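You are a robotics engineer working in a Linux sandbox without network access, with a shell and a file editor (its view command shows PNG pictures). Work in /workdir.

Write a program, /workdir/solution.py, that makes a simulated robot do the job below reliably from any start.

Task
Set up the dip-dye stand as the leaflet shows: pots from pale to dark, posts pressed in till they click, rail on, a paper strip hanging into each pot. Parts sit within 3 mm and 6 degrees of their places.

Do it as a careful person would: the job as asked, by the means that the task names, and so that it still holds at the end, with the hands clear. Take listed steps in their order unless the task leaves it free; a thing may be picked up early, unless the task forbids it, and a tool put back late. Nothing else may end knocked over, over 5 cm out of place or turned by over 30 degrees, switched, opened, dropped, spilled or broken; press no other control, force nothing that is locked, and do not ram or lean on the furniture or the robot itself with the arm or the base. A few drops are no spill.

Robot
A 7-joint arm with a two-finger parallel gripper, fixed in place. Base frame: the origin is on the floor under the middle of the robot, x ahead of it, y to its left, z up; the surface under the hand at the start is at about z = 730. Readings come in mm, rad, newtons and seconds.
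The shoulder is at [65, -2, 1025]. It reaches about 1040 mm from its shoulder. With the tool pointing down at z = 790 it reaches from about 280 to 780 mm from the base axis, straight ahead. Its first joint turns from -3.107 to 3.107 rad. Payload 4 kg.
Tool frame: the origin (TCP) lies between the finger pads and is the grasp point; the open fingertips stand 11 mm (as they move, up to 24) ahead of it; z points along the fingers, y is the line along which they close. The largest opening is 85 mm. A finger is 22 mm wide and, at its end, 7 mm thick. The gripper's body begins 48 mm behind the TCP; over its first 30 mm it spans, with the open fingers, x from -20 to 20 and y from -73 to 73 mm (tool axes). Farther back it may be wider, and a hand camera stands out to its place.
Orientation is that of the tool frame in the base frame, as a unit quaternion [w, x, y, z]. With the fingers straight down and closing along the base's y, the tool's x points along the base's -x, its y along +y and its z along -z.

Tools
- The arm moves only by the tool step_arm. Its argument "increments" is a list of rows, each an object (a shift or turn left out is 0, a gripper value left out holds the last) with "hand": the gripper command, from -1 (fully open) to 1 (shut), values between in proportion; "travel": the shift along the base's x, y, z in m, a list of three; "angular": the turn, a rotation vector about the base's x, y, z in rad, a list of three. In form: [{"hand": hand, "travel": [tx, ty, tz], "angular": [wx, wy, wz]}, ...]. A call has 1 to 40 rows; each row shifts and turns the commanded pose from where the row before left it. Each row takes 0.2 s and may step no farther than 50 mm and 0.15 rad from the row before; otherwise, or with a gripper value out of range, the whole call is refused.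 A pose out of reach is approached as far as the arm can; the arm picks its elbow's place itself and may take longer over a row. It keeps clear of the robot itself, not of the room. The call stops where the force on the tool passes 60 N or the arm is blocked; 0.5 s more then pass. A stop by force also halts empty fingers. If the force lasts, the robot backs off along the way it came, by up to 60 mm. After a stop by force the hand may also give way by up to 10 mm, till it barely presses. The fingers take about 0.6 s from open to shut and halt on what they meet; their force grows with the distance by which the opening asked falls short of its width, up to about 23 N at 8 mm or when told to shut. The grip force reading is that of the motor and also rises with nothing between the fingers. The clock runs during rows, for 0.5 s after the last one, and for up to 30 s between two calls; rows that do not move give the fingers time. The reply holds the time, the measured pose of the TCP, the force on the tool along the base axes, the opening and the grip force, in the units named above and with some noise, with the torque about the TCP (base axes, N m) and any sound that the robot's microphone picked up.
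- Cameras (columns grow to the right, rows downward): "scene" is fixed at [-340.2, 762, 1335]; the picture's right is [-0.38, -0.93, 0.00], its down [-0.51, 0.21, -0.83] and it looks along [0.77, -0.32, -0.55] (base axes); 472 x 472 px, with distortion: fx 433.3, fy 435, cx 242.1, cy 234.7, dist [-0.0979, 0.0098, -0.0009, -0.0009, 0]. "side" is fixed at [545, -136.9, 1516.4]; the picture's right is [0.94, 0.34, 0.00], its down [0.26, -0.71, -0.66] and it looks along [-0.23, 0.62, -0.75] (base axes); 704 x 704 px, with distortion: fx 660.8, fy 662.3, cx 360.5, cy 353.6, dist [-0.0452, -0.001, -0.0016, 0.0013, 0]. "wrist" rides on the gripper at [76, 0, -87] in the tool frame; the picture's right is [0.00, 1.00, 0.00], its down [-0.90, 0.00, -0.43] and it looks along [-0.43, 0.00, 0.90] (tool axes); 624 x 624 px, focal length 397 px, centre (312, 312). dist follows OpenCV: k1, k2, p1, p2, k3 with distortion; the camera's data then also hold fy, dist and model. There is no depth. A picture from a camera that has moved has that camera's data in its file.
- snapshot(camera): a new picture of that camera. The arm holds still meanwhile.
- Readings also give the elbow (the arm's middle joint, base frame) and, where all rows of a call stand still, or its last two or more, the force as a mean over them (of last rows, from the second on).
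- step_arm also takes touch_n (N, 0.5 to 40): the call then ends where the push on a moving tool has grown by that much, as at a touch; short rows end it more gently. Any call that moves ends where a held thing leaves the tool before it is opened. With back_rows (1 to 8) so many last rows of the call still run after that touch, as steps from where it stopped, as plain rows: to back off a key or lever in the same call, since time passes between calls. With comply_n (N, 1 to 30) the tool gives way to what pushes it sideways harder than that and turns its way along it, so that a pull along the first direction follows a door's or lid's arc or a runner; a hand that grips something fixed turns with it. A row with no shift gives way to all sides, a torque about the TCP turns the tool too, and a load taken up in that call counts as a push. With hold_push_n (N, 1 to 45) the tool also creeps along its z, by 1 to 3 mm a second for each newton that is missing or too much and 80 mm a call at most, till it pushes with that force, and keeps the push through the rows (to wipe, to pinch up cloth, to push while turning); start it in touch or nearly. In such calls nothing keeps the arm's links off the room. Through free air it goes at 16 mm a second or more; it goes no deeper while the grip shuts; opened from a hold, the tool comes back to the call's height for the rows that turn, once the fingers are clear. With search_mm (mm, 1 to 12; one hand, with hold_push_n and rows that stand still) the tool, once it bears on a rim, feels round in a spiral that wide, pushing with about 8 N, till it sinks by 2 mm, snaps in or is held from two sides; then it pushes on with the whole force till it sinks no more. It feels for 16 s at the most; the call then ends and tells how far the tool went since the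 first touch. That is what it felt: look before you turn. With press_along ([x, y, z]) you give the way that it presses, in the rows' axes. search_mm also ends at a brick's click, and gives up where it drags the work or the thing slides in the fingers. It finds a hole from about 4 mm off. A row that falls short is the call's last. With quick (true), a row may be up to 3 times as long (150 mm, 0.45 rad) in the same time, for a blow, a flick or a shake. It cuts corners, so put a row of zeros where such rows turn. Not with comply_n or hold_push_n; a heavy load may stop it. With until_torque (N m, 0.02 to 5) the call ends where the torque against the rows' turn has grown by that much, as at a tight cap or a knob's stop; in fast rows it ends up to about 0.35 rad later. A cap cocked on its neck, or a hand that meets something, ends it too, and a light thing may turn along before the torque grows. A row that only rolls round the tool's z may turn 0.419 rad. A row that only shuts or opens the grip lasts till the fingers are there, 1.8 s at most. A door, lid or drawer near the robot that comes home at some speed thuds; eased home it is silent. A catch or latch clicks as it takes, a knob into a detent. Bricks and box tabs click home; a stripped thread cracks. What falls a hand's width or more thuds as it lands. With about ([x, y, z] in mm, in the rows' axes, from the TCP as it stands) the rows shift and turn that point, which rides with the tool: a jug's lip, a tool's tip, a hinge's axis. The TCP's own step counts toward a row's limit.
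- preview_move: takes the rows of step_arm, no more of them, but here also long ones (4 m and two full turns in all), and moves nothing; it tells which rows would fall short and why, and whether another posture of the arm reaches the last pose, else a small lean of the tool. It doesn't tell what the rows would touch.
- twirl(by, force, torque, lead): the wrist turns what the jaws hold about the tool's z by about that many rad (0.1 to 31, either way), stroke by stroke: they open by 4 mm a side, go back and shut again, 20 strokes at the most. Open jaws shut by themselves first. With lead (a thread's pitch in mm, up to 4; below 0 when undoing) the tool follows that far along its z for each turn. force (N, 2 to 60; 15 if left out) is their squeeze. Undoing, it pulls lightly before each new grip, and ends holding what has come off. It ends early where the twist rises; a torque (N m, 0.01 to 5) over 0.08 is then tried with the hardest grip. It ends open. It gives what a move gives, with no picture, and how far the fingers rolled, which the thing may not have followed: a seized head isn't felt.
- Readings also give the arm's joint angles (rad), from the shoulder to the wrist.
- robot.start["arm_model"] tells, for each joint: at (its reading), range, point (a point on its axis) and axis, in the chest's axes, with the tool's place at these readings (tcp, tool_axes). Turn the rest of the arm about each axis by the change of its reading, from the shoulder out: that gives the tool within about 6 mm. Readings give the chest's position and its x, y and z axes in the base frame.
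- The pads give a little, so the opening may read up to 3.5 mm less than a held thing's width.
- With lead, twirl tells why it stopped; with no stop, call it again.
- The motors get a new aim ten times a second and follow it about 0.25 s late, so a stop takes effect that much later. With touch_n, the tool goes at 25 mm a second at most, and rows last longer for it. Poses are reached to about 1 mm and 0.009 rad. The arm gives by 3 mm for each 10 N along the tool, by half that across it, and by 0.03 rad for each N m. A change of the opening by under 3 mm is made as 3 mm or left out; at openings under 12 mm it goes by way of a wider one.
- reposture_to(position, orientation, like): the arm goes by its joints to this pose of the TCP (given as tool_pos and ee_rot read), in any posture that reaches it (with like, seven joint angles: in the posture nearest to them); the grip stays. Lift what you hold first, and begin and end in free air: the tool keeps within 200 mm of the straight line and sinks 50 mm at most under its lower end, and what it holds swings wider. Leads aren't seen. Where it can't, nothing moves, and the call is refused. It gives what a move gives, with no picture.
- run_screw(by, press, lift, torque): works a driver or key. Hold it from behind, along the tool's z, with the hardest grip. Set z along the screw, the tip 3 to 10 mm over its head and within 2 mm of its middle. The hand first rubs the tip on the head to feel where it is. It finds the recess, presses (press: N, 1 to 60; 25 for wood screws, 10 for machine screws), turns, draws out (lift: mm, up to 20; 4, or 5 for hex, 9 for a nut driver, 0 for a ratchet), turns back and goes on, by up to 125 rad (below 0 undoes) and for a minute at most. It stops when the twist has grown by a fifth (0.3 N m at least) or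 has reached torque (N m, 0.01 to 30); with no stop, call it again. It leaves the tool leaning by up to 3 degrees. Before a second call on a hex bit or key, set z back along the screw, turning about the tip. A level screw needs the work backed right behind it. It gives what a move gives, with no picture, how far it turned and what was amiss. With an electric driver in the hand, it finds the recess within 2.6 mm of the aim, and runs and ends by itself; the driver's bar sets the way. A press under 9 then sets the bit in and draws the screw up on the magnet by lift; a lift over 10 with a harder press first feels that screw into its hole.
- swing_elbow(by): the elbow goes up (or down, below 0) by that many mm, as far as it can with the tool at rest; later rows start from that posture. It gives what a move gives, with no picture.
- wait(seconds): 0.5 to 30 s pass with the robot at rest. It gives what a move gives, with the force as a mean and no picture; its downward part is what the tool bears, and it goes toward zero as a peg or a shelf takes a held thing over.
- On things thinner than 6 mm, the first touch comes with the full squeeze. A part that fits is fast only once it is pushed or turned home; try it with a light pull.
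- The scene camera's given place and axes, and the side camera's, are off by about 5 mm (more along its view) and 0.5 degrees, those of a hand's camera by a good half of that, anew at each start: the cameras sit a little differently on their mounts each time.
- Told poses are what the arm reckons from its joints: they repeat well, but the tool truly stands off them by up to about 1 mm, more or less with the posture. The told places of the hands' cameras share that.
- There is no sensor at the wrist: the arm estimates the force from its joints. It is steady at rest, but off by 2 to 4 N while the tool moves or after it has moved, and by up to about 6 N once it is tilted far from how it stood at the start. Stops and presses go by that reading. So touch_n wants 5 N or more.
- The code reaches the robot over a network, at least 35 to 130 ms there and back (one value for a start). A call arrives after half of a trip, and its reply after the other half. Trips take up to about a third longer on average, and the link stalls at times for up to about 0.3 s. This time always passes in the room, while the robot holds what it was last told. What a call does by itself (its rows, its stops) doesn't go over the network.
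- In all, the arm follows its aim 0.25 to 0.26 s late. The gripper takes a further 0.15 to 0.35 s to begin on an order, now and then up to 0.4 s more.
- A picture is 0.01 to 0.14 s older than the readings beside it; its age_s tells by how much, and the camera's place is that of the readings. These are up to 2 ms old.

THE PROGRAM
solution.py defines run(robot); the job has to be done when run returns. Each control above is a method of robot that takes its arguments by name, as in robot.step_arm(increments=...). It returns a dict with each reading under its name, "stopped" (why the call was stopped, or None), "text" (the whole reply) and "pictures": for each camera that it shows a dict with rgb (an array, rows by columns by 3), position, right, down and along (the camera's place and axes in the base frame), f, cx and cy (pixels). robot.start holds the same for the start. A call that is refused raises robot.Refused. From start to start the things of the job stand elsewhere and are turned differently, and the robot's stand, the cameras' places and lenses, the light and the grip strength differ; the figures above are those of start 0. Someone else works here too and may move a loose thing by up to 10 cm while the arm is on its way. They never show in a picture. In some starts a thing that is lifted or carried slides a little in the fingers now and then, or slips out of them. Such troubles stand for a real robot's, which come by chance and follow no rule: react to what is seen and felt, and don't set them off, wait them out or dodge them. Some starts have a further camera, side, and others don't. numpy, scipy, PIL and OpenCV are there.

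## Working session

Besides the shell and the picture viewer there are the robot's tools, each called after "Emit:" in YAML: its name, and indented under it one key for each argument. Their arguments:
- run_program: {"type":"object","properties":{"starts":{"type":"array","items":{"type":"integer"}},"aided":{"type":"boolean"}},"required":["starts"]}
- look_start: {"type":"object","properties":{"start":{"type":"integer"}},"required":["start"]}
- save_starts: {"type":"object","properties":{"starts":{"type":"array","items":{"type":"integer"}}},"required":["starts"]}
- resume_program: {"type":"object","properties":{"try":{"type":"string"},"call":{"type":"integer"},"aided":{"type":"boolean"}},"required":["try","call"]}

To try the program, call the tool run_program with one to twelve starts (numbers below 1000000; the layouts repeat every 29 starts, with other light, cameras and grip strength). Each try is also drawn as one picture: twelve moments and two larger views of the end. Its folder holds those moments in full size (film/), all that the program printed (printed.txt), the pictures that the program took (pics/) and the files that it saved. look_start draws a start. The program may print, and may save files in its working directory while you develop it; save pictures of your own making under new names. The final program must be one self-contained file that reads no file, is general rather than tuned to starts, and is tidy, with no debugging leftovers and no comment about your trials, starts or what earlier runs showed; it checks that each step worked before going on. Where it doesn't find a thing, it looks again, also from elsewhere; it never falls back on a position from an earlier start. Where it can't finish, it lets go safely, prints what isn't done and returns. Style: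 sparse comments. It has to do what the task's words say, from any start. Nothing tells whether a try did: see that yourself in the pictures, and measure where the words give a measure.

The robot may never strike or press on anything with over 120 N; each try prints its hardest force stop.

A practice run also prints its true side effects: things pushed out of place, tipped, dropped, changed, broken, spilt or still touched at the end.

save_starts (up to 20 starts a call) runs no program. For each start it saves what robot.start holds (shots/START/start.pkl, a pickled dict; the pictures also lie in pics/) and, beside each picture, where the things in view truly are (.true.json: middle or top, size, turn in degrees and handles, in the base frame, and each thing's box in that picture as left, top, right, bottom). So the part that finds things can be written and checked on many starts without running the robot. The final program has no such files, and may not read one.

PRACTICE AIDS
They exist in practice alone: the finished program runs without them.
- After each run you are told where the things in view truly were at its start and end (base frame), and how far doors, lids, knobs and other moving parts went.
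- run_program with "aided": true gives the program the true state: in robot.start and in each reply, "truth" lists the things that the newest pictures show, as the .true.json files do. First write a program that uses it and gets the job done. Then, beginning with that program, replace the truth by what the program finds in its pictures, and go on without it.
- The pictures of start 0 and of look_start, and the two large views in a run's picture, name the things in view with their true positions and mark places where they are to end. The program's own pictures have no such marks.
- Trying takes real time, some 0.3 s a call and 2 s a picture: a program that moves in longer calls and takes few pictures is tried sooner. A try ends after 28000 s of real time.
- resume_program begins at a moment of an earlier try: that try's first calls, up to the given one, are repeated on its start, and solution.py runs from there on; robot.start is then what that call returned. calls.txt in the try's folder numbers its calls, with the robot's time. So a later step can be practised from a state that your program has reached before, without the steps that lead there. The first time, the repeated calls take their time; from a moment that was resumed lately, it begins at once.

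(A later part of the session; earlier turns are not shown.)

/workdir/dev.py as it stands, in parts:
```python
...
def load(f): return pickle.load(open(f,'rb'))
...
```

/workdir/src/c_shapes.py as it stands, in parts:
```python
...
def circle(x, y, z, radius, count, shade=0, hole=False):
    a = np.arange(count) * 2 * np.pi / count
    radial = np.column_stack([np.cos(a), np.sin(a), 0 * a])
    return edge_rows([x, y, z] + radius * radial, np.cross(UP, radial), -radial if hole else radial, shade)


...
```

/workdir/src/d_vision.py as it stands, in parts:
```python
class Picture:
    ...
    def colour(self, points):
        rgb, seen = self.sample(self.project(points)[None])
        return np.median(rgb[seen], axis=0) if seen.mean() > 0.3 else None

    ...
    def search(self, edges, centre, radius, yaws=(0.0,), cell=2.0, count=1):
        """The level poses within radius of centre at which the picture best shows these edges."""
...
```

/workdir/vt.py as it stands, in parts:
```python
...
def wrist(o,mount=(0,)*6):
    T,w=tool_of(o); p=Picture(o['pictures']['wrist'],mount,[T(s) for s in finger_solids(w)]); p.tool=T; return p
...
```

View /workdir/pics/a.png

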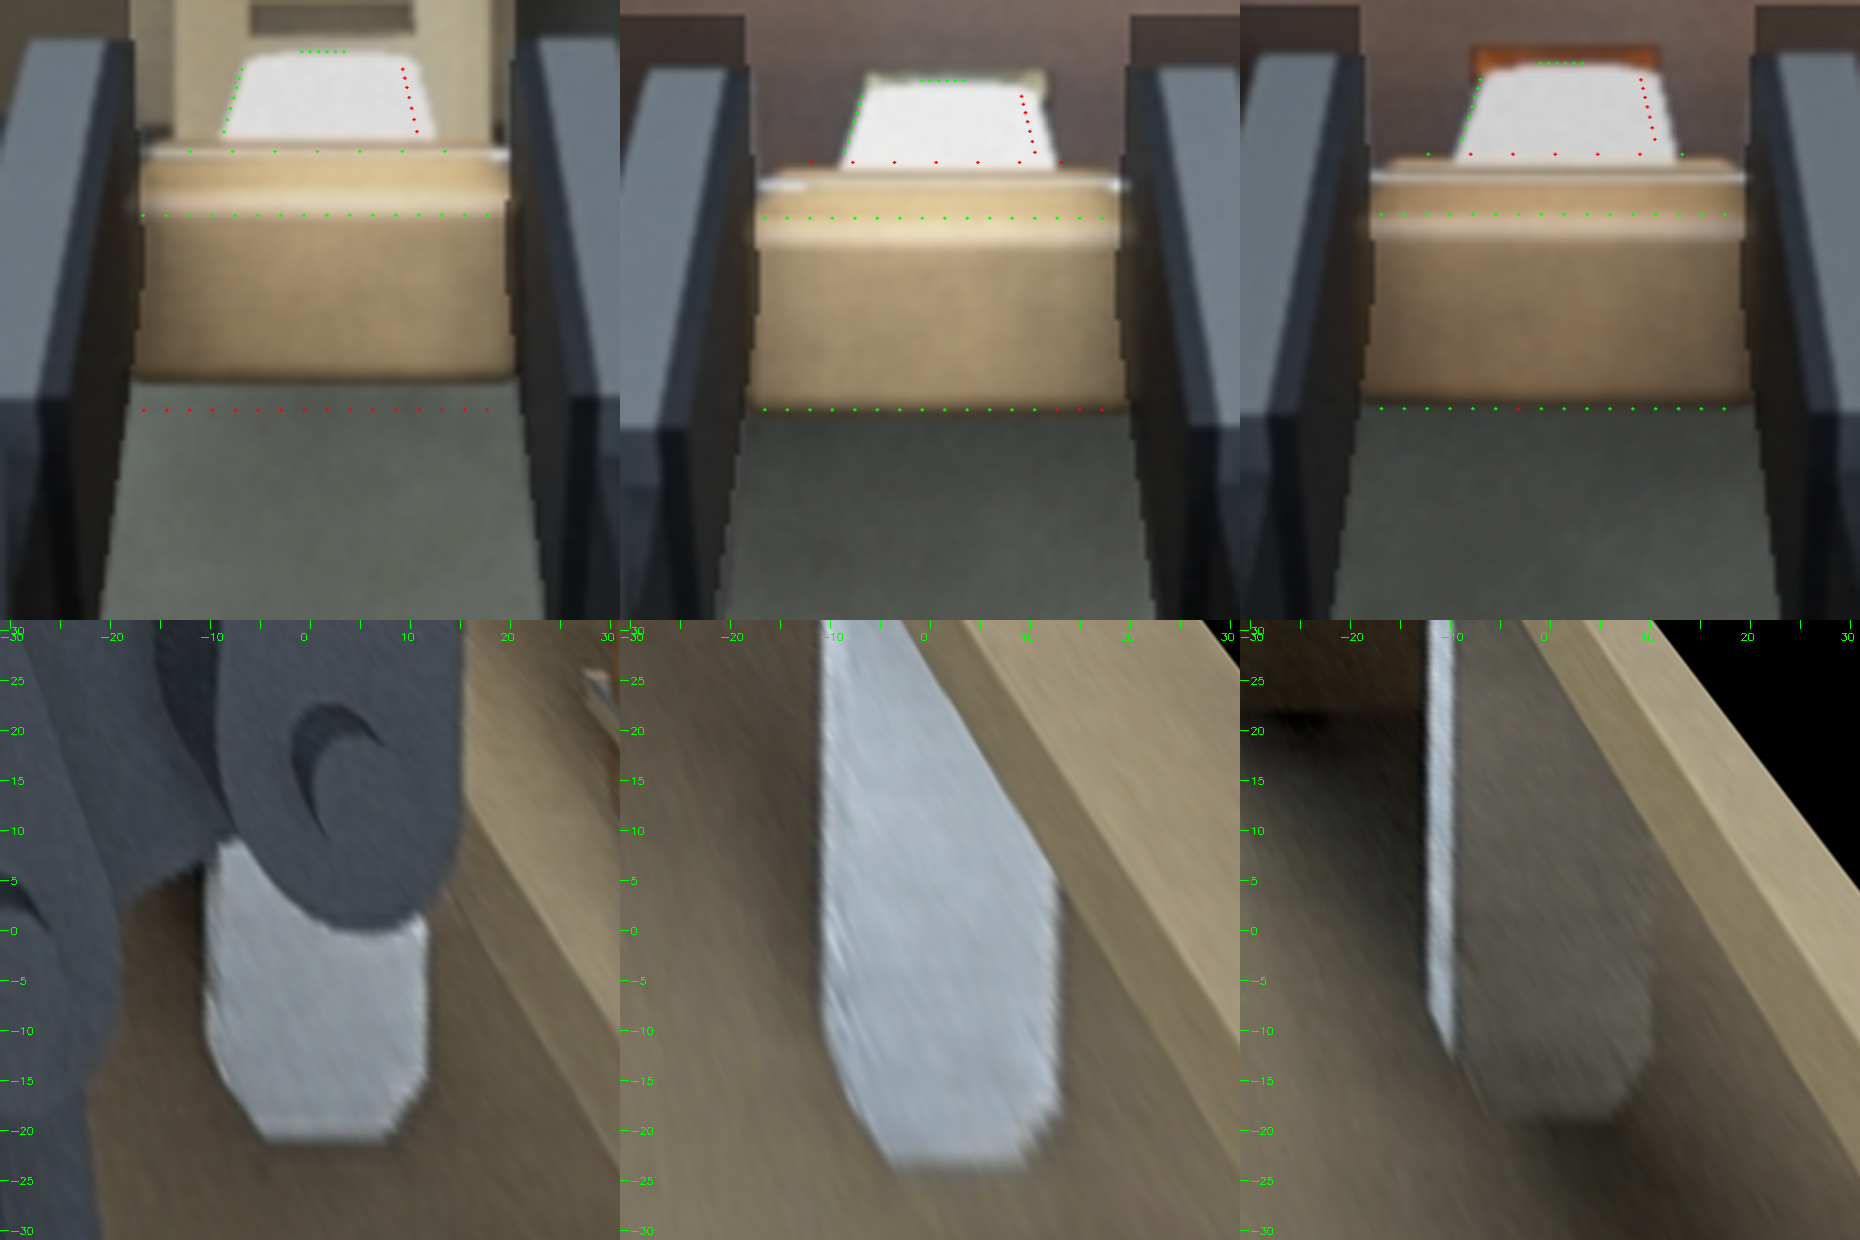

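```bash
cd /workdir; python3 - <<'E'
from vt import *
import matplotlib; matplotlib.use('Agg')
E
python3 - <<'E'
import os; os.chdir('/workdir')
from vt import *
names=['cream','yellow','orange','red','brown']; D={n:[] for n in names}
for s in range(29):
    st=load(f'shots/{s}/start.pkl')
    for cam in('scene','side','wrist'):
        p=wrist(st,[0,0,-5,0,0,0]) if cam=='wrist' else Picture(st['pictures'][cam])
        T=json.load(open(f'shots/{s}/pics/000_{cam}.true.json'))['things']
        for n in names:
            t=[t for t in T if t['name']==n+' dye pot']
            if not t: continue
            f=p.search(POT_EDGES,[*t[0]['centre'][:2],790],25,cell=1.5)
            if not f or f[0][0]<.5: continue
            c=p.colour(f[0][1](circle(0,0,0,20,24)[:,:3]))
            if c is not None: D[n].append((cam=='wrist',*c))
for n in names:
    A=np.array(D[n]); 
    for w in(0,1):
        c=A[A[:,0]==w,1:]; 
        if not len(c): continue
        hue=np.degrees(np.arctan2(np.sqrt(3)*(c[:,1]-c[:,2]),2*c[:,0]-c[:,1]-c[:,2])); ch=c.max(1)-c.min(1)
        q=lambda v:np.percentile(v,[0,10,50,90,100]).round(0).astype(int)
        print(n,w,len(c),'hue',q(hue),'chroma',q(ch),'max',q(c.max(1)),'sat',q(100*ch/c.max(1)))
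E
```

```text
cream 0 56 hue [ 23  45  61  89 136] chroma [ 1  5 17 28 34] max [152 176 225 240 251] sat [ 0  2  8 14 19]
cream 1 5 hue [-174  -83   60   72   77] chroma [ 4  6 10 16 17] max [225 231 242 254 255] sat [2 3 4 7 7]
yellow 0 55 hue [44 48 51 54 59] chroma [ 51  69 111 140 170] max [144 163 204 234 247] sat [24 29 59 72 76]
yellow 1 5 hue [49 50 51 51 51] chroma [134 136 141 168 171] max [204 210 228 231 232] sat [58 59 69 74 74]
orange 0 51 hue [13 17 25 31 33] chroma [ 48  63 126 157 174] max [172 181 212 233 243] sat [23 27 63 77 79]
orange 1 11 hue [17 18 24 31 32] chroma [ 83  93 123 199 200] max [215 215 235 248 253] sat [36 39 51 82 84]
red 0 44 hue [-17 -12  -5   5   6] chroma [ 40  52  70 111 134] max [114 146 183 212 235] sat [22 26 38 69 72]
red 1 4 hue [-1 -1  0  2  2] chroma [ 91  91  93 103 107] max [168 172 186 191 192] sat [47 48 52 58 58]
brown 0 41 hue [-126 -112  -41    8   16] chroma [ 4  9 14 31 40] max [ 68  79 111 164 190] sat [ 3  6 10 40 47]
brown 1 6 hue [-75 -72 -24   1  10] chroma [10 11 16 32 45] max [103 105 116 141 145] sat [ 7  8 14 30 44]Traceback (most recent call last):
  File "<stdin>", line 2, in <module>
ModuleNotFoundError: No module named 'matplotlib'
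```

```bash
cd /workdir; ls; ls src runs; cat src/a_head.py src/b_arm.py src/dbg.py
```

```text
cal1.py
dev.py
lib0.py
pics
runs
shots
show.py
show2.py
solution.py
src
start0
vt.py
runs:
003_start1
004_start1
004_start28
005_start1
006_start1
007_start1

src:
a_head.py
b_arm.py
c_shapes.py
d_vision.py
dbg.py
mech.py
"""Sets up the dip-dye stand: pots, posts, rail and strips, in the leaflet's order."""
import copy

import cv2
import numpy as np
from scipy import fft
from scipy.spatial.transform import Rotation

UP = np.array([0.0, 0.0, 1.0])
TABLE = 730.0
BASE_TOP = TABLE + 26
PITCH = 56.0
POST_X = 162.0
CAMERA_AT = np.array([76.0, 0.0, -87.0])
CAMERA_AXIS = np.array([-0.43, 0.0, 0.903])
SHOULDER = np.array([60.0, 0.0, 1025.0])
HAND_LENGTH = 310.0


def turn(vector):
    return Rotation.from_rotvec(vector).as_matrix()


def turn_of(matrix):
    return Rotation.from_matrix(matrix).as_rotvec()


def wrap(angle, period=2 * np.pi):
    return (angle + period / 2) % period - period / 2


def azimuth(point):
    return np.arctan2(point[1] - SHOULDER[1], point[0] - SHOULDER[0])


def attitude(heading, lean):
    """Tool axes with the camera towards heading and the fingers leaning that way."""
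    c, s = np.cos(lean), np.sin(lean)
    return turn(heading * UP) @ np.array([[c, 0, s], [0, -1, 0], [s, 0, -c]])


class Pose:
    def __init__(self, p, R=None):
        self.p = np.array(p, float)
        self.R = np.eye(3) if R is None else R

    @staticmethod
    def level(x, y, z, yaw=0.0):
        return Pose([x, y, z], turn(yaw * UP))

    def __call__(self, points):
        return np.asarray(points, float) @ self.R.T + self.p

    def __matmul__(self, other):
        return Pose(self(other.p), self.R @ other.R)

    def inverse(self):
        return Pose(-self.p @ self.R, self.R.T)

    def shifted(self, by):
        return Pose(self.p + by, self.R)

    def nudged(self, step):
        """Shifted by step[:3] and turned by step[3:], both in its own axes."""
        return Pose(self(step[:3]), self.R @ turn(step[3:6]))

    @property
    def yaw(self):
        return np.arctan2(self.R[1, 0], self.R[0, 0])

    @property
    def tilt(self):
        return np.arccos(np.clip(self.R[2, 2], -1, 1))


class Arm:
    def __init__(self, robot):
        self.robot = robot
        self.read(robot.start)
        self.aim = self.tool

    def read(self, reply):
        w, x, y, z = reply['ee_rot']
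        self.reply = reply
        self.tool = Pose(reply['tool_pos'], Rotation.from_quat([x, y, z, w]).as_matrix())
        self.width = reply['width']
        self.force = np.array(reply['ft_force'])
        return reply

    def send(self, poses, hand=None, **options):
        rows, last = [], self.aim
        for pose in poses:
            row = {'travel': ((pose.p - last.p) / 1000).tolist(), 'angular': turn_of(pose.R @ last.R.T).tolist()}
            if hand is not None:
                row['hand'] = hand
            rows.append(row)
            last = pose
        reply = self.read(self.robot.step_arm(increments=rows, **options))
        off = np.linalg.norm(self.tool.p - last.p)
        self.aim = self.tool if reply['stopped'] or off > 6 or 'hold_push_n' in options else last
        log('  send', len(rows), options, hand, 'to', last.p.round(1), 'err', (self.tool.p - last.p).round(1), np.degrees(turn_of(self.tool.R @ last.R.T)).round(2), 'F', self.force, 'w', self.width, reply['finger_force'], np.round(reply['joint angles'], 1), extra(reply))  #DBG
        return reply

    def between(self, start, goal, step):
        """Eased poses from start to goal, turning the way that keeps the wrist off its stop."""
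        def split(pose, near):
            heading = near + wrap(np.arctan2(pose.R[0, 1], -pose.R[1, 1]) - near)
            return heading, turn(-heading * UP) @ pose.R
        h0, S0 = split(start, azimuth(start.p) + 0.5)
        h1, S1 = split(goal, azimuth(goal.p) + 0.5)
        rest = turn_of(S1 @ S0.T)
        angle = abs(h1 - h0) + np.linalg.norm(rest)
        count = max(np.linalg.norm(goal.p - start.p) / step, angle / (step * 0.003))
        count = int(np.ceil(count * 1.35)) or 1
        t = np.arange(1, count + 1) / count
        t = t - 0.35 * np.sin(2 * np.pi * t) / (2 * np.pi)
        return [Pose(start.p + s * (goal.p - start.p), turn((h0 + s * (h1 - h0)) * UP) @ turn(s * rest) @ S0) for s in t]

    def move(self, *goals, step=45.0, hand=None, **options):
        poses, last = [], self.aim
        for goal in goals:
            poses += self.between(last, goal, step)
            last = goal
        for i in range(0, len(poses), 40):
            if self.send(poses[i:i + 40], hand, **options)['stopped']:
                return False
        return np.linalg.norm(self.tool.p - last.p) < 6

    def fingers(self, opening):
        self.read(self.robot.step_arm(increments=[{'hand': hand_for(opening)}]))
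        log('  fingers', opening, 'w', self.width, self.reply['finger_force'], 'F', self.force, self.tool.p, extra(self.reply))  #DBG


def hand_for(opening):
    return float(np.clip(1 - opening / 42.5, -1, 1))

import pickle, time
LOG = open('log.txt', 'w')
np.set_printoptions(suppress=True, linewidth=200, precision=2)
def log(*a): print(*a, file=LOG, flush=True)
KNOWN = ('clock', 'tool_pos', 'ee_rot', 'ft_force', 'wrist_torque', 'width', 'finger_force', 'joint angles', 'elbow', 'chest', 'joints allow')
def extra(reply):
    return ' | '.join(l for l in reply['text'].split('\n') if not l.startswith(KNOWN + ('mean force',))).replace('the force on the tool changed by as much as was asked', 'TOUCH').replace("; the commanded pose now lies on the row's line, as far along as the tool got", '')
COUNT = [0]
def keep(name, reply, **more):
    COUNT[0] += 1
    r = {k: v for k, v in reply.items() if k != 'pictures'}
    r['pictures'] = {k: {a: (cv2.imencode('.png', b)[1] if a == 'rgb' else b) for a, b in v.items()} for k, v in reply['pictures'].items()}
    r.update(more)
    pickle.dump(r, open('s%03d_%s.pkl' % (COUNT[0], name), 'wb'))
    log('  PIC', COUNT[0], name)
```

```bash
cd /workdir; cat src/c_shapes.py src/d_vision.py
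```

```text
# An edge is a row of: point, tangent, the way out of its face, and +1 or -1 if that face is the brighter or darker side.

def edge_rows(points, tangents, outs, shade):
    points = np.asarray(points, float)
    columns = [np.broadcast_to(c, points.shape) for c in (points, tangents, outs)]
    return np.column_stack(columns + [np.full(len(points), shade)])


def line(a, b, out, step, shade=0):
    a, b = np.array(a, float), np.array(b, float)
    length = np.linalg.norm(b - a)
    count = max(2, round(length / step))
    return edge_rows(a + np.outer((np.arange(count) + 0.5) / count, b - a), (b - a) / length, out, shade)


def circle(x, y, z, radius, count, shade=0, hole=False):
    a = np.arange(count) * 2 * np.pi / count
    radial = np.column_stack([np.cos(a), np.sin(a), 0 * a])
    return edge_rows([x, y, z] + radius * radial, np.cross(UP, radial), -radial if hole else radial, shade)


def rectangle(x, y, z, length, width, step, shade=0, hole=False, corner=1.0, end_step=None):
    a, b, way = length / 2, width / 2, -1 if hole else 1
    sides = []
    for s in (-1, 1):
        sides.append(line([x - a + corner, y + s * b, z], [x + a - corner, y + s * b, z], [0, s * way, 0], step, shade))
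        sides.append(line([x + s * a, y - b + corner, z], [x + s * a, y + b - corner, z], [s * way, 0, 0], end_step or step, shade))
    return np.vstack(sides)


def block(x, y, z):
    return np.array([[a, b, c] for a in x for b in y for c in z], float)


def cylinder(radius, low, high):
    return np.vstack([circle(0, 0, z, radius, 16)[:, :3] for z in (low, high)])


SEATS = PITCH * np.arange(-2, 3)
SWATCH_Y = -36.7
BASE_EDGES = np.vstack(
    [rectangle(0, 0, 0, 360, 96, 6, 1, end_step=3), rectangle(0, SWATCH_Y, 0, 350.4, 17.8, 8, -1, end_step=3)]
    + [circle(x, 0, 0, 22.9, 28, 1, hole=True) for x in SEATS]
    + [circle(x, 0, 0, 6.4, 16, 1, hole=True) for x in (-POST_X, POST_X)]
    + [circle(x + s * 13.7, SWATCH_Y, 0, 6.3, 12, 1)[[0, 1, 11] if s > 0 else [5, 6, 7]] for x in SEATS[:4] for s in (-1, 1)])
RAIL_EDGES = np.vstack(
    [rectangle(0, 0, 0, 352, 28, 5, end_step=3)]
    + [rectangle(x, 0, 0, 23, 5, 3, hole=True, end_step=1) for x in SEATS]
    + [circle(x, 0, 0, 4.8, 12, hole=True) for x in (-POST_X, POST_X)])
POT_EDGES = np.vstack([circle(0, 0, -0.5, 23, 48), circle(0, 0, 0, 17, 40, hole=True)])
HOLDER_EDGES = np.vstack([rectangle(0, 0, 6, 160, 230, 7), rectangle(-48, 0, 24, 40, 120, 4), rectangle(45, 0, 100, 44, 220, 4)])
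CLIP_EDGES = rectangle(0, 0, -0.5, 27.6, 12.6, 1.5, corner=2.0, end_step=1)

# The origins: base, rail, pot and clip at the middle of their tops, a post at its shoulder, the holder at its foot.
POT_HEIGHT, SEAT_DEPTH = 56.0, 10.0
POST_BODY, PEG, PIN = 86.0, 11.5, 17.5
RAIL_HEIGHT, CLIP_HEIGHT, STRIP_LENGTH = 12.0, 20.0, 108.0
POT_SOLID = cylinder(24, -POT_HEIGHT, 0)
POST_SOLID = np.vstack([cylinder(10, -POST_BODY, 0), cylinder(5, 0, PIN)])
RAIL_SOLID = block((-177, 177), (-15, 15), (-RAIL_HEIGHT, 0))
CLIP_SOLID = block((-15.5, 15.5), (-8, 8), (-CLIP_HEIGHT, 0))
BLADE_SOLID = block((-10, 10), (-1.5, 1.5), (-STRIP_LENGTH, -CLIP_HEIGHT))


def post_edges(eye):
    """The outline of a post as seen from eye."""
    far = np.hypot(eye[0], eye[1])
    front = np.array([eye[0], eye[1], 0]) / far
    shoulder, foot = circle(0, 0, 0, 9, 28), circle(0, 0, -POST_BODY, 9, 28)
    parts = [shoulder[shoulder[:, 6:9] @ front > -0.6], circle(0, 0, PIN, 2.3, 10)]
    if far > 14:
        parts.append(foot[foot[:, 6:9] @ front > 0.3])
        for s in (-1, 1):
            for radius, low, high in ((9, -POST_BODY, 0), (4, 2, PIN - 5)):
                out = front * radius / far + s * np.cross(UP, front) * np.sqrt(1 - (radius / far) ** 2)
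                parts.append(line(radius * out + low * UP, radius * out + high * UP, out, 3))
    return np.vstack(parts)


def clip_edges(eye):
    """A clip's top, with the foot of the side that faces the eye."""
    side = np.sign(eye[1])
    foot = line([-11, side * 6.5, -CLIP_HEIGHT], [11, side * 6.5, -CLIP_HEIGHT], [0, side, 0], 3)
    return np.vstack([CLIP_EDGES, foot]) if abs(eye[1]) > 25 else CLIP_EDGES


def fingertip(opening):
    """How far the fingertips stand ahead of the TCP."""
    return np.sqrt(57 ** 2 - (opening / 2 - 5) ** 2) - 32.5


def finger_solids(opening):
    tip, half = fingertip(opening), opening / 2
    solids = []
    for s in (-1, 1):
        solids.append(block((-12, 12), (s * half, s * (half + 9)), (tip - 38, tip + 1)))
        solids.append(block((-14, 14), (s * (half + 1), s * (half + 18)), (tip - 45, tip - 15)))
        solids.append(np.vstack([block((-19, 19), (s * (half + 2), s * (half + 45)), (tip - 44,)), block((-19, 19), (s * 8, s * 73), (-60,))]))
    return solids + [block((-30, 19), (-45, 45), (-60, -54))]


class Picture:
    def __init__(self, data, mount=(0,) * 6, hidden=()):
        axes = np.column_stack([data['right'], data['down'], data['along']])
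        self.told = Pose(data['position'], Rotation.from_matrix(axes).as_matrix())
        self.camera = self.told.nudged(np.array(mount, float))
        self.focal = np.array([data['f'], data.get('fy', data['f'])])
        self.centre = np.array([data['cx'], data['cy']]) - 0.5
        self.lens = data.get('dist', np.zeros(5))
        self.rgb = cv2.GaussianBlur(np.asarray(data['rgb'], np.float32), (0, 0), 0.7)
        self.clear = np.zeros(self.rgb.shape[:2], np.uint8)
        self.clear[4:-4, 4:-4] = 1
        self.clear = self.without(hidden).clear

    def without(self, solids):
        """A copy in which what lies behind these convex solids is masked."""
        other = copy.copy(self)
        other.clear = self.clear.copy()
        for solid in solids:
            cv2.fillConvexPoly(other.clear, cv2.convexHull(self.project(solid).round().astype(np.int32)), 0)
        return other

    def project(self, points):
        local = self.camera.inverse()(points)
        flat = np.clip(local[..., :2] / np.maximum(local[..., 2:], 1.0), -4, 4)
        if np.any(self.lens):
            k1, k2, p1, p2, k3 = self.lens
            x, y = flat[..., 0], flat[..., 1]
            r2 = np.minimum(x * x + y * y, 1.0)
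            gain = 1 + r2 * (k1 + r2 * (k2 + r2 * k3))
            flat = np.stack([x * gain + 2 * p1 * x * y + p2 * (r2 + 2 * x * x),
                             y * gain + p1 * (r2 + 2 * y * y) + 2 * p2 * x * y], -1)
        return flat * self.focal + self.centre

    def sample(self, pixels):
        """Colours at a 2D array of pixels, and which of them are in plain view."""
        pixels = pixels.astype(np.float32)
        return (cv2.remap(self.rgb, pixels, None, cv2.INTER_LINEAR, borderMode=cv2.BORDER_REPLICATE),
                cv2.remap(self.clear, pixels, None, cv2.INTER_NEAREST) > 0)

    def colour(self, points):
        rgb, seen = self.sample(self.project(points)[None])
        return np.median(rgb[seen], axis=0) if seen.mean() > 0.3 else None

    def shows(self, points):
        return self.sample(self.project(points)[None])[1].mean()

    def edge_field(self, xs, ys, z):
        """The edges on a level plane, as complex numbers of twice their direction."""
        fine = [np.repeat(v, 2) + np.tile([-0.25, 0.25], len(v)) * (v[1] - v[0]) for v in (xs, ys)]
        grid = np.stack(np.broadcast_arrays(fine[0][None], fine[1][:, None], z), -1)
        rgb, seen = self.sample(self.project(grid))
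        tone = np.log(rgb + 25)
        gx, gy = cv2.Sobel(tone, -1, 1, 0), cv2.Sobel(tone, -1, 0, 1)
        tensor = np.dstack([(gx * gx - gy * gy).sum(2), 2 * (gx * gy).sum(2), (gx * gx + gy * gy).sum(2)])
        tensor *= cv2.erode(seen.astype(np.uint8), np.ones((3, 3)))[..., None]
        tensor = cv2.resize(cv2.GaussianBlur(tensor, (0, 0), 1.0), (len(xs), len(ys)), interpolation=cv2.INTER_AREA)
        return (tensor[..., 0] + 1j * tensor[..., 1]) / (tensor[..., 2] + 0.12)

    def search(self, edges, centre, radius, yaws=(0.0,), cell=2.0, count=1):
        """The level poses within radius of centre at which the picture best shows these edges."""
        size = int(np.linalg.norm(edges[:, :2], axis=1).max() / cell) + 2
        n = fft.next_fast_len(2 * (int(radius / cell) + size) + 1)
        offsets = (np.arange(n) - n // 2) * cell
        xs, ys = centre[0] + offsets, centre[1] + offsets
        layers = np.round(edges[:, 2] / 4) * 4
        fields = {z: fft.fft2(self.edge_field(xs, ys, centre[2] + edges[layers == z, 2].mean())) for z in set(layers)}
        best, best_yaw = np.zeros((n, n)), np.zeros((n, n))
        for yaw in yaws:
            spin, total = turn(yaw * UP), 0
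            for z, field in fields.items():
                part = edges[layers == z]
                cells = np.round(part[:, :3] @ spin.T / cell).astype(int) % n
                outs = part[:, 6:9] @ spin.T
                stamp = np.zeros((n, n), np.complex64)
                np.add.at(stamp, (cells[:, 1], cells[:, 0]), (outs[:, 0] + 1j * outs[:, 1]) ** 2)
                total = total + field * fft.fft2(stamp).conj()
            score = fft.ifft2(total).real / len(edges)
            best_yaw[score > best] = yaw
            best = np.maximum(best, score)
        best[np.hypot(offsets[None], offsets[:, None]) > radius] = 0
        found = []
        for _ in range(count):
            i, j = np.unravel_index(best.argmax(), best.shape)
            if best[i, j] < 0.1:
                break
            found.append((best[i, j], Pose.level(xs[j], ys[i], centre[2], best_yaw[i, j])))
            best[np.hypot(xs[None] - xs[j], ys[:, None] - ys[i]) < 20] = 0
        return found

    def measure(self, edges, pose, reach):
        """For each edge in view: its point, its misfit in pixels (nan if unseen) and that misfit's slope in space."""
        points = pose(edges[:, :3])
        pixels = self.project(points)
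        normal = (self.project(points + 0.1 * edges[:, 3:6] @ pose.R.T) - pixels)[:, ::-1] * [1, -1]
        normal /= np.linalg.norm(normal, axis=1, keepdims=True) + 1e-12
        outward = self.project(points + 0.1 * edges[:, 6:9] @ pose.R.T) - pixels
        normal *= np.where((normal * outward).sum(1) < 0, -1, 1)[:, None]
        ticks = np.arange(-reach - 1.5, reach + 1.6, 0.5)
        rgb, seen = self.sample(pixels[:, None] + ticks[:, None] * normal[:, None])
        middle = len(ticks) // 2
        keep = seen[:, middle - 3:middle + 4].all(1)
        change = (rgb[:, 3:] - rgb[:, :-3]) / (np.sqrt(rgb[:, 3:] + rgb[:, :-3] + 20) / 16)
        strength = np.linalg.norm(change, axis=2) * (edges[:, 9:] * change.sum(2) <= 0) * seen[:, 3:] * seen[:, :-3]
        left, peak, right = strength[:, :-2], strength[:, 1:-1], strength[:, 2:]
        at = ticks[1:-4] + 0.75
        worth = np.where((peak > left) & (peak >= right) & (peak > 7), np.sqrt(peak), 0) * np.exp(-0.5 * (at / reach) ** 2)
        pick = np.arange(len(edges)), worth.argmax(1)
        bend = np.minimum(left[pick] - 2 * peak[pick] + right[pick], -1e-6)
        misfit = np.where(worth[pick] > 0, at[pick[1]] + 0.25 * (left[pick] - right[pick]) / bend, np.nan)
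        local = self.camera.inverse()(points)
        slope = np.column_stack([normal, -(normal * local[:, :2]).sum(1) / local[:, 2]]) * self.focal[0] / local[:, 2:]
        return points[keep], misfit[keep], slope[keep] @ self.camera.R.T

    def fit(self, shape, pose, spread, reaches=(6, 4, 2.5, 2)):
        """Refines pose against the edges; spread is how far each of its own six axes may be off."""
        step, stiffness = np.zeros(6), np.diag(1 / np.square(spread))
        for reach in reaches:
            now = pose.nudged(step)
            edges = shape(now.inverse()(self.camera.p)) if callable(shape) else shape
            points, misfit, slope = self.measure(edges, now, reach)
            ok = np.isfinite(misfit)
            rows = levers(points[ok], slope[ok], now)
            change = robust_solve(rows, misfit[ok], reach, stiffness, step)
            step = step + change
        result = pose.nudged(step)
        close = np.abs(misfit[ok] - rows @ change) < 0.9
        result.seen = len(misfit) / len(edges)
        result.support = close.sum() / max(len(misfit), 12)
        return result


def levers(points, slope, pose):
    local, slope = pose.inverse()(points), slope @ pose.R
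    return np.hstack([slope, np.cross(local, slope)])


def robust_solve(rows, misfit, reach, stiffness, strain):
    change = np.zeros(len(strain))
    for scale in np.array([0.8, 0.5, 0.35, 0.25, 0.25, 0.25]) * reach:
        weighted = rows.T / (1 + ((misfit - rows @ change) / scale) ** 2) ** 2 / (1 + scale ** 2)
        change = np.linalg.solve(weighted @ rows + stiffness, weighted @ misfit - stiffness @ strain)
    return change


def spread(shift, height, tilt, yaw):
    return np.array([shift, shift, height, *np.radians([tilt, tilt, yaw])])


def calibrate(pictures, base):
    """The hand camera's error of mounting, the base's pose and the worst view's support, from views of the base."""
    sigma = np.r_[4, 4, 8, [0.01] * 3, spread(20, 0.3, 0.02, 5), [0.25] * 3 * len(pictures)]
    stiffness, state = np.diag(10 / sigma ** 2), np.zeros(len(sigma))
    for reach in (12, 8, 5, 3, 2, 2):
        rows, misfits, support = [], [], []
        for i, picture in enumerate(pictures):
            own = slice(12 + 3 * i, 15 + 3 * i)
            picture.camera = picture.told.nudged(state[:6])
            pose = base.nudged(state[6:12]).shifted(state[own])
            points, misfit, slope = picture.measure(BASE_EDGES, pose, reach)
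            support.append((np.abs(misfit) < 1).sum() / max(len(misfit), 50))
            ok = np.isfinite(misfit)
            part = np.zeros((ok.sum(), len(state)))
            part[:, :6] = -levers(points[ok], slope[ok], picture.camera)
            part[:, 6:12] = levers(points[ok], slope[ok], pose)
            part[:, own] = slope[ok]
            rows.append(part)
            misfits.append(misfit[ok])
        state += robust_solve(np.vstack(rows), np.concatenate(misfits), reach, stiffness, state)
    return state[:6], base.nudged(state[6:12]), min(support)
```

```bash
cd /workdir; cat src/mech.py dev.py vt.py
```

```text
def view(target, heading, lean, dist):
    R = attitude(heading, lean)
    return Pose(np.array(target) - R @ (dist * CAMERA_AXIS + CAMERA_AT), R)

def run(robot):
    a = Arm(robot)
    T = {}
    def upd(o):
        S = {}
        for t in o['truth']: S.setdefault(t['name'], []).append(t)
        for k, v in S.items():
            if len(v) >= len(T.get(k, [])): T[k] = v
    upd(robot.start)
    def snap(n, show=None):
        o = robot.snapshot(camera='wrist'); keep(n, o, tool=(a.tool.p, a.tool.R), width=a.width); upd(o)
        if show: log('   TRUE', [(t['centre'], t['yaw'], t['tilt']) for t in o['truth'] if show in t['name'] and 'yaw' in t])
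    d = np.radians
    def base():
        t = T['dip stand base'][0]; return Pose.level(*t['centre'][:2], BASE_TOP, d(t['yaw']))
    B = base(); h = B.yaw + np.pi / 2
    def pad(c, hd, lean):
        R = attitude(hd, lean); return Pose(np.array(c) - 5 * R[:, 2], R)
    a.move(view(B.p, h, d(15), 400)); snap('over')
    for i, name in enumerate(['cream', 'yellow', 'orange', 'red', 'brown']):
        log('POT', name)
        c = np.array(T[name + ' dye pot'][0]['centre']); c[2] = 778
        G = pad(c, azimuth(c), d(28))
        a.move(G.shifted(100 * UP), hand=hand_for(64)); snap('pot_hover', name)
        c = np.array(T[name + ' dye pot'][0]['centre']); c[2] = 778
        G = pad(c, azimuth(c), d(28))
        a.move(G.shifted(40 * UP)); a.move(G, step=20); snap('pot_at', name)
        a.fingers(0)
        a.move(G.shifted(90 * UP), step=25); snap('pot_up', name)
        B = base(); P = pad(B([(i - 2) * PITCH, 0, -10 + 44]), B.yaw + np.pi, d(28))
        a.move(P.shifted(80 * UP), P.shifted(20 * UP), step=25); snap('pot_over', name)
        a.move(P.shifted(-5 * UP), step=3, touch_n=8); snap('pot_in', name)
        a.fingers(62)
        a.move(P.shifted(90 * UP)); snap('pot_done', name)
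    for i, side in enumerate((-1, 1)):
        log('POST', side)
        def find():
            c = np.array(min((t['centre'] for t in T['rail post'] if np.linalg.norm(B.inverse()(t['centre'])) > 190), key=lambda c: np.hypot(c[0], c[1]))); c[2] = 820; return c
        c = find(); hy = d(T['rail post'][0]['yaw'] + 90)
        G = pad(c, hy, d(15))
        a.move(a.aim.shifted((940 - a.aim.p[2]) * UP), G.shifted(110 * UP), hand=hand_for(45)); snap('post_hover', 'post')
        G = pad(find(), hy, d(15))
        a.move(G.shifted(60 * UP)); a.move(G, step=20); snap('post_at', 'post')
        a.fingers(0)
        a.move(G.shifted(90 * UP), step=25); snap('post_up', 'post')
        B = base(); P = pad(B([side * POST_X, 0, 820 - 754]), B.yaw + np.pi / 2, d(15))
        a.move(P.shifted(90 * UP), P.shifted(18 * UP), step=35); snap('post_over', 'post')
        a.move(P.shifted(-5 * UP), step=2, touch_n=8); snap('post_touch', 'post')
        a.send([a.aim] * 5, hold_push_n=30, search_mm=3, press_along=[0, 0, -1]); snap('post_in', 'post')
        a.fingers(45)
        a.move(P.shifted(100 * UP)); snap('post_done', 'post')
    log('RAIL')
    def find():
        t = T['slotted rail'][0]; c = np.array(t['centre']); c[2] = 732.5 + 24
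        return Pose(c, attitude(d(t['yaw'] + 180), 0))
    G = find()
    a.move(G.shifted(170 * UP), hand=hand_for(45)); snap('rail_hover', 'slotted')
    G = find()
    a.move(G.shifted(40 * UP)); a.move(G, step=20); snap('rail_at', 'slotted')
    a.fingers(0)
    a.move(G.shifted(145 * UP), step=25); snap('rail_up', 'slotted')
    B = base(); P = Pose(B([0, 0, 85 + 26.5]), attitude(B.yaw + np.pi, 0))
    a.move(P.shifted(34 * UP), P.shifted(24 * UP), step=25); snap('rail_over', 'slotted')
    a.move(P.shifted(-3 * UP), step=2, touch_n=8); snap('rail_in', 'slotted')
    a.fingers(45)
    a.move(P.shifted(80 * UP)); snap('rail_done', 'slotted')
    for i in range(5):
        log('STRIP', i)
        def find():
            t = min((t for t in T['paper strip'] if np.linalg.norm(B.inverse()(t['centre'])) > 190), key=lambda t: np.hypot(*t['centre'][:2]))
            c = np.array(t['centre']); c[2] = 832.5 + 21.8
            return pad(c, d(t['yaw'] + 90), d(25))
        G = find()
        a.move(G.shifted(100 * UP), hand=hand_for(44)); snap('strip_hover', 'strip')
        G = find()
        a.move(G.shifted(30 * UP)); a.move(G, step=20); snap('strip_at')
        a.fingers(0)
        a.move(G.shifted(130 * UP), step=15); snap('strip_up', 'strip')
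        B = base(); P = pad(B([(i - 2) * PITCH, 0, 97 + 24.3]), B.yaw + np.pi / 2, d(25))
        a.move(P.shifted(108 * UP), P.shifted(98 * UP), step=35); snap('strip_over', 'strip')
        a.move(P.shifted(70 * UP), step=3, touch_n=6); snap('strip_tip', 'strip')
        a.move(P.shifted(-2 * UP), step=5, touch_n=6); snap('strip_in', 'strip')
        a.fingers(42)
        a.move(P.shifted(90 * UP)); snap('strip_done', 'strip')
import numpy as np, cv2, pickle, json
def load(f): return pickle.load(open(f,'rb'))
def loadpic(f):
    d=json.load(open(f.replace('.png','.json')))
    for k in ('position','right','down','along','dist'):
        if k in d: d[k]=np.array(d[k],float)
    d['rgb']=cv2.imread(f)[:,:,::-1].copy()
    return d
def proj(pic,P):
    d=np.asarray(P,float)-pic['position']
    z=d@pic['along']; x=d@pic['right']/z; y=d@pic['down']/z
    if 'dist' in pic:
        k1,k2,p1,p2,k3=pic['dist']; r2=x*x+y*y; g=1+k1*r2+k2*r2**2+k3*r2**3
        x,y=x*g+2*p1*x*y+p2*(r2+2*x*x),y*g+p1*(r2+2*y*y)+2*p2*x*y
    return np.stack([pic['f']*x+pic['cx'],pic.get('fy',pic['f'])*y+pic['cy']],-1)
def ray(pic,uv):
    uv=np.asarray(uv,float)
    return pic['along']+((uv[...,0:1]-pic['cx'])*pic['right']+(uv[...,1:2]-pic['cy'])*pic['down'])/pic['f']
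def onz(pic,uv,z):
    r=ray(pic,uv); return pic['position']+r*((z-pic['position'][2])/r[...,2:3])
def rect(pic,c,ex,ey,w,h,s=4,grid=10):
    xs=(np.arange(int(w*s))-w*s/2+.5)/s; ys=(np.arange(int(h*s))-h*s/2+.5)/s
    P=np.array(c,float)+xs[None,:,None]*np.array(ex)+(-ys[:,None,None])*np.array(ey)
    uv=proj(pic,P).astype(np.float32)
    im=cv2.remap(pic['rgb'][:,:,::-1].copy(),uv[...,0],uv[...,1],cv2.INTER_CUBIC)
    if grid:
        for x in range(-int(w/2/grid)*grid,int(w/2)+1,grid):
            X=int((x+w/2)*s); cv2.line(im,(X,0),(X,8),(0,255,0),1)
            if x%(2*grid)==0: cv2.putText(im,str(x),(X-10,20),0,.35,(0,255,0),1)
        for y in range(-int(h/2/grid)*grid,int(h/2)+1,grid):
            Y=int((-y+h/2)*s); cv2.line(im,(0,Y),(8,Y),(0,255,0),1); cv2.putText(im,str(y),(10,Y+4),0,.35,(0,255,0),1)
    return im
def ax(deg):
    a=np.radians(deg); return np.array([np.cos(a),np.sin(a),0]),np.array([-np.sin(a),np.cos(a),0])
import glob, os
def shot(f):
    r=load(f)
    for p in r['pictures'].values(): p['rgb']=cv2.imdecode(p['rgb'],1)
    return r
def sheet(ims,cols,out,sz=None,labels=None):
    ims=[cv2.resize(i,(sz,sz),interpolation=cv2.INTER_AREA) if sz else np.ascontiguousarray(i) for i in ims]
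    if labels:
        for i,l in zip(ims,labels): cv2.putText(i,str(l),(3,14),0,.45,(0,255,255),1)
    while len(ims)%cols: ims.append(np.zeros_like(ims[0]))
    cv2.imwrite(out,np.vstack([np.hstack(ims[i:i+cols]) for i in range(0,len(ims),cols)]))
def show(run,nums,cols=3,sz=None,out='pics/a.png'):
    fs=[glob.glob(f'runs/{run}/s{n:03d}_*.pkl')[0] for n in nums]
    sheet([list(shot(f)['pictures'].values())[0]['rgb'][:,:,::-1] for f in fs],cols,out,sz,[os.path.basename(f)[:-4] for f in fs])
import sys,glob,time,os
from dev import load,shot,sheet,json
for f in sorted(glob.glob('/workdir/src/[acde]_*.py')): exec(open(f).read())
def log(*a): print(*a)
np.set_printoptions(suppress=True,linewidth=200,precision=2)
def tool_of(o):
    if 'tool' in o: return Pose(*o['tool']),o['width']
    if 'ee_rot' in o:
        w,x,y,z=o['ee_rot']; return Pose(o['tool_pos'],Rotation.from_quat([x,y,z,w]).as_matrix()),o['width']
    d=o['pictures']['wrist']; a=np.arcsin(.43)
    cam=Picture(d).told
    return cam@Pose(CAMERA_AT,np.array([[0,-np.cos(a),-np.sin(a)],[1,0,0],[0,-np.sin(a),np.cos(a)]])).inverse(),85
def wrist(o,mount=(0,)*6):
    T,w=tool_of(o); p=Picture(o['pictures']['wrist'],mount,[T(s) for s in finger_solids(w)]); p.tool=T; return p
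def get(run,n,mount=(0,)*6):
    o=shot(glob.glob(f'/workdir/runs/{run}*/s{n:03d}_*.pkl')[0]); p=wrist(o,o.get('mount',mount) if not np.any(mount) else mount); p.o=o; return p
def truth(o,name): return [t for t in o['truth'] if name in t['name'] and 'yaw' in t]
def draw(pic,items,crop=None,k=1,reach=2):
    im=np.clip(pic.rgb[:,:,::-1]*(0.6+0.4*pic.clear[...,None]),0,255).astype(np.uint8)
    x0=y0=0
    if crop is not None:
        c=pic.project(crop[0]); x0,y0=[int(np.clip(v-crop[1]/2,0,im.shape[0]-crop[1])) for v in c]; im=im[y0:y0+crop[1],x0:x0+crop[1]]
    im=cv2.resize(im,None,fx=k,fy=k,interpolation=cv2.INTER_CUBIC)
    for shape,pose in items:
        e=shape(pose.inverse()(pic.camera.p)) if callable(shape) else shape
        P,m,_=pic.measure(e,pose,reach)
        for q,r in zip(pic.project(P) if len(P) else [],m):
            cv2.circle(im,tuple((((q-[x0,y0]+.5)*k-.5)*16).astype(int)),16,(0,255,0) if abs(r)<.9 else (0,0,255),-1,cv2.LINE_AA,4)
    return im
def fmt(P): return '%s yaw %.2f tilt %.2f seen %.2f sup %.2f'%(P.p.round(1),np.degrees(P.yaw),np.degrees(P.tilt),getattr(P,'seen',0),getattr(P,'support',0))
```

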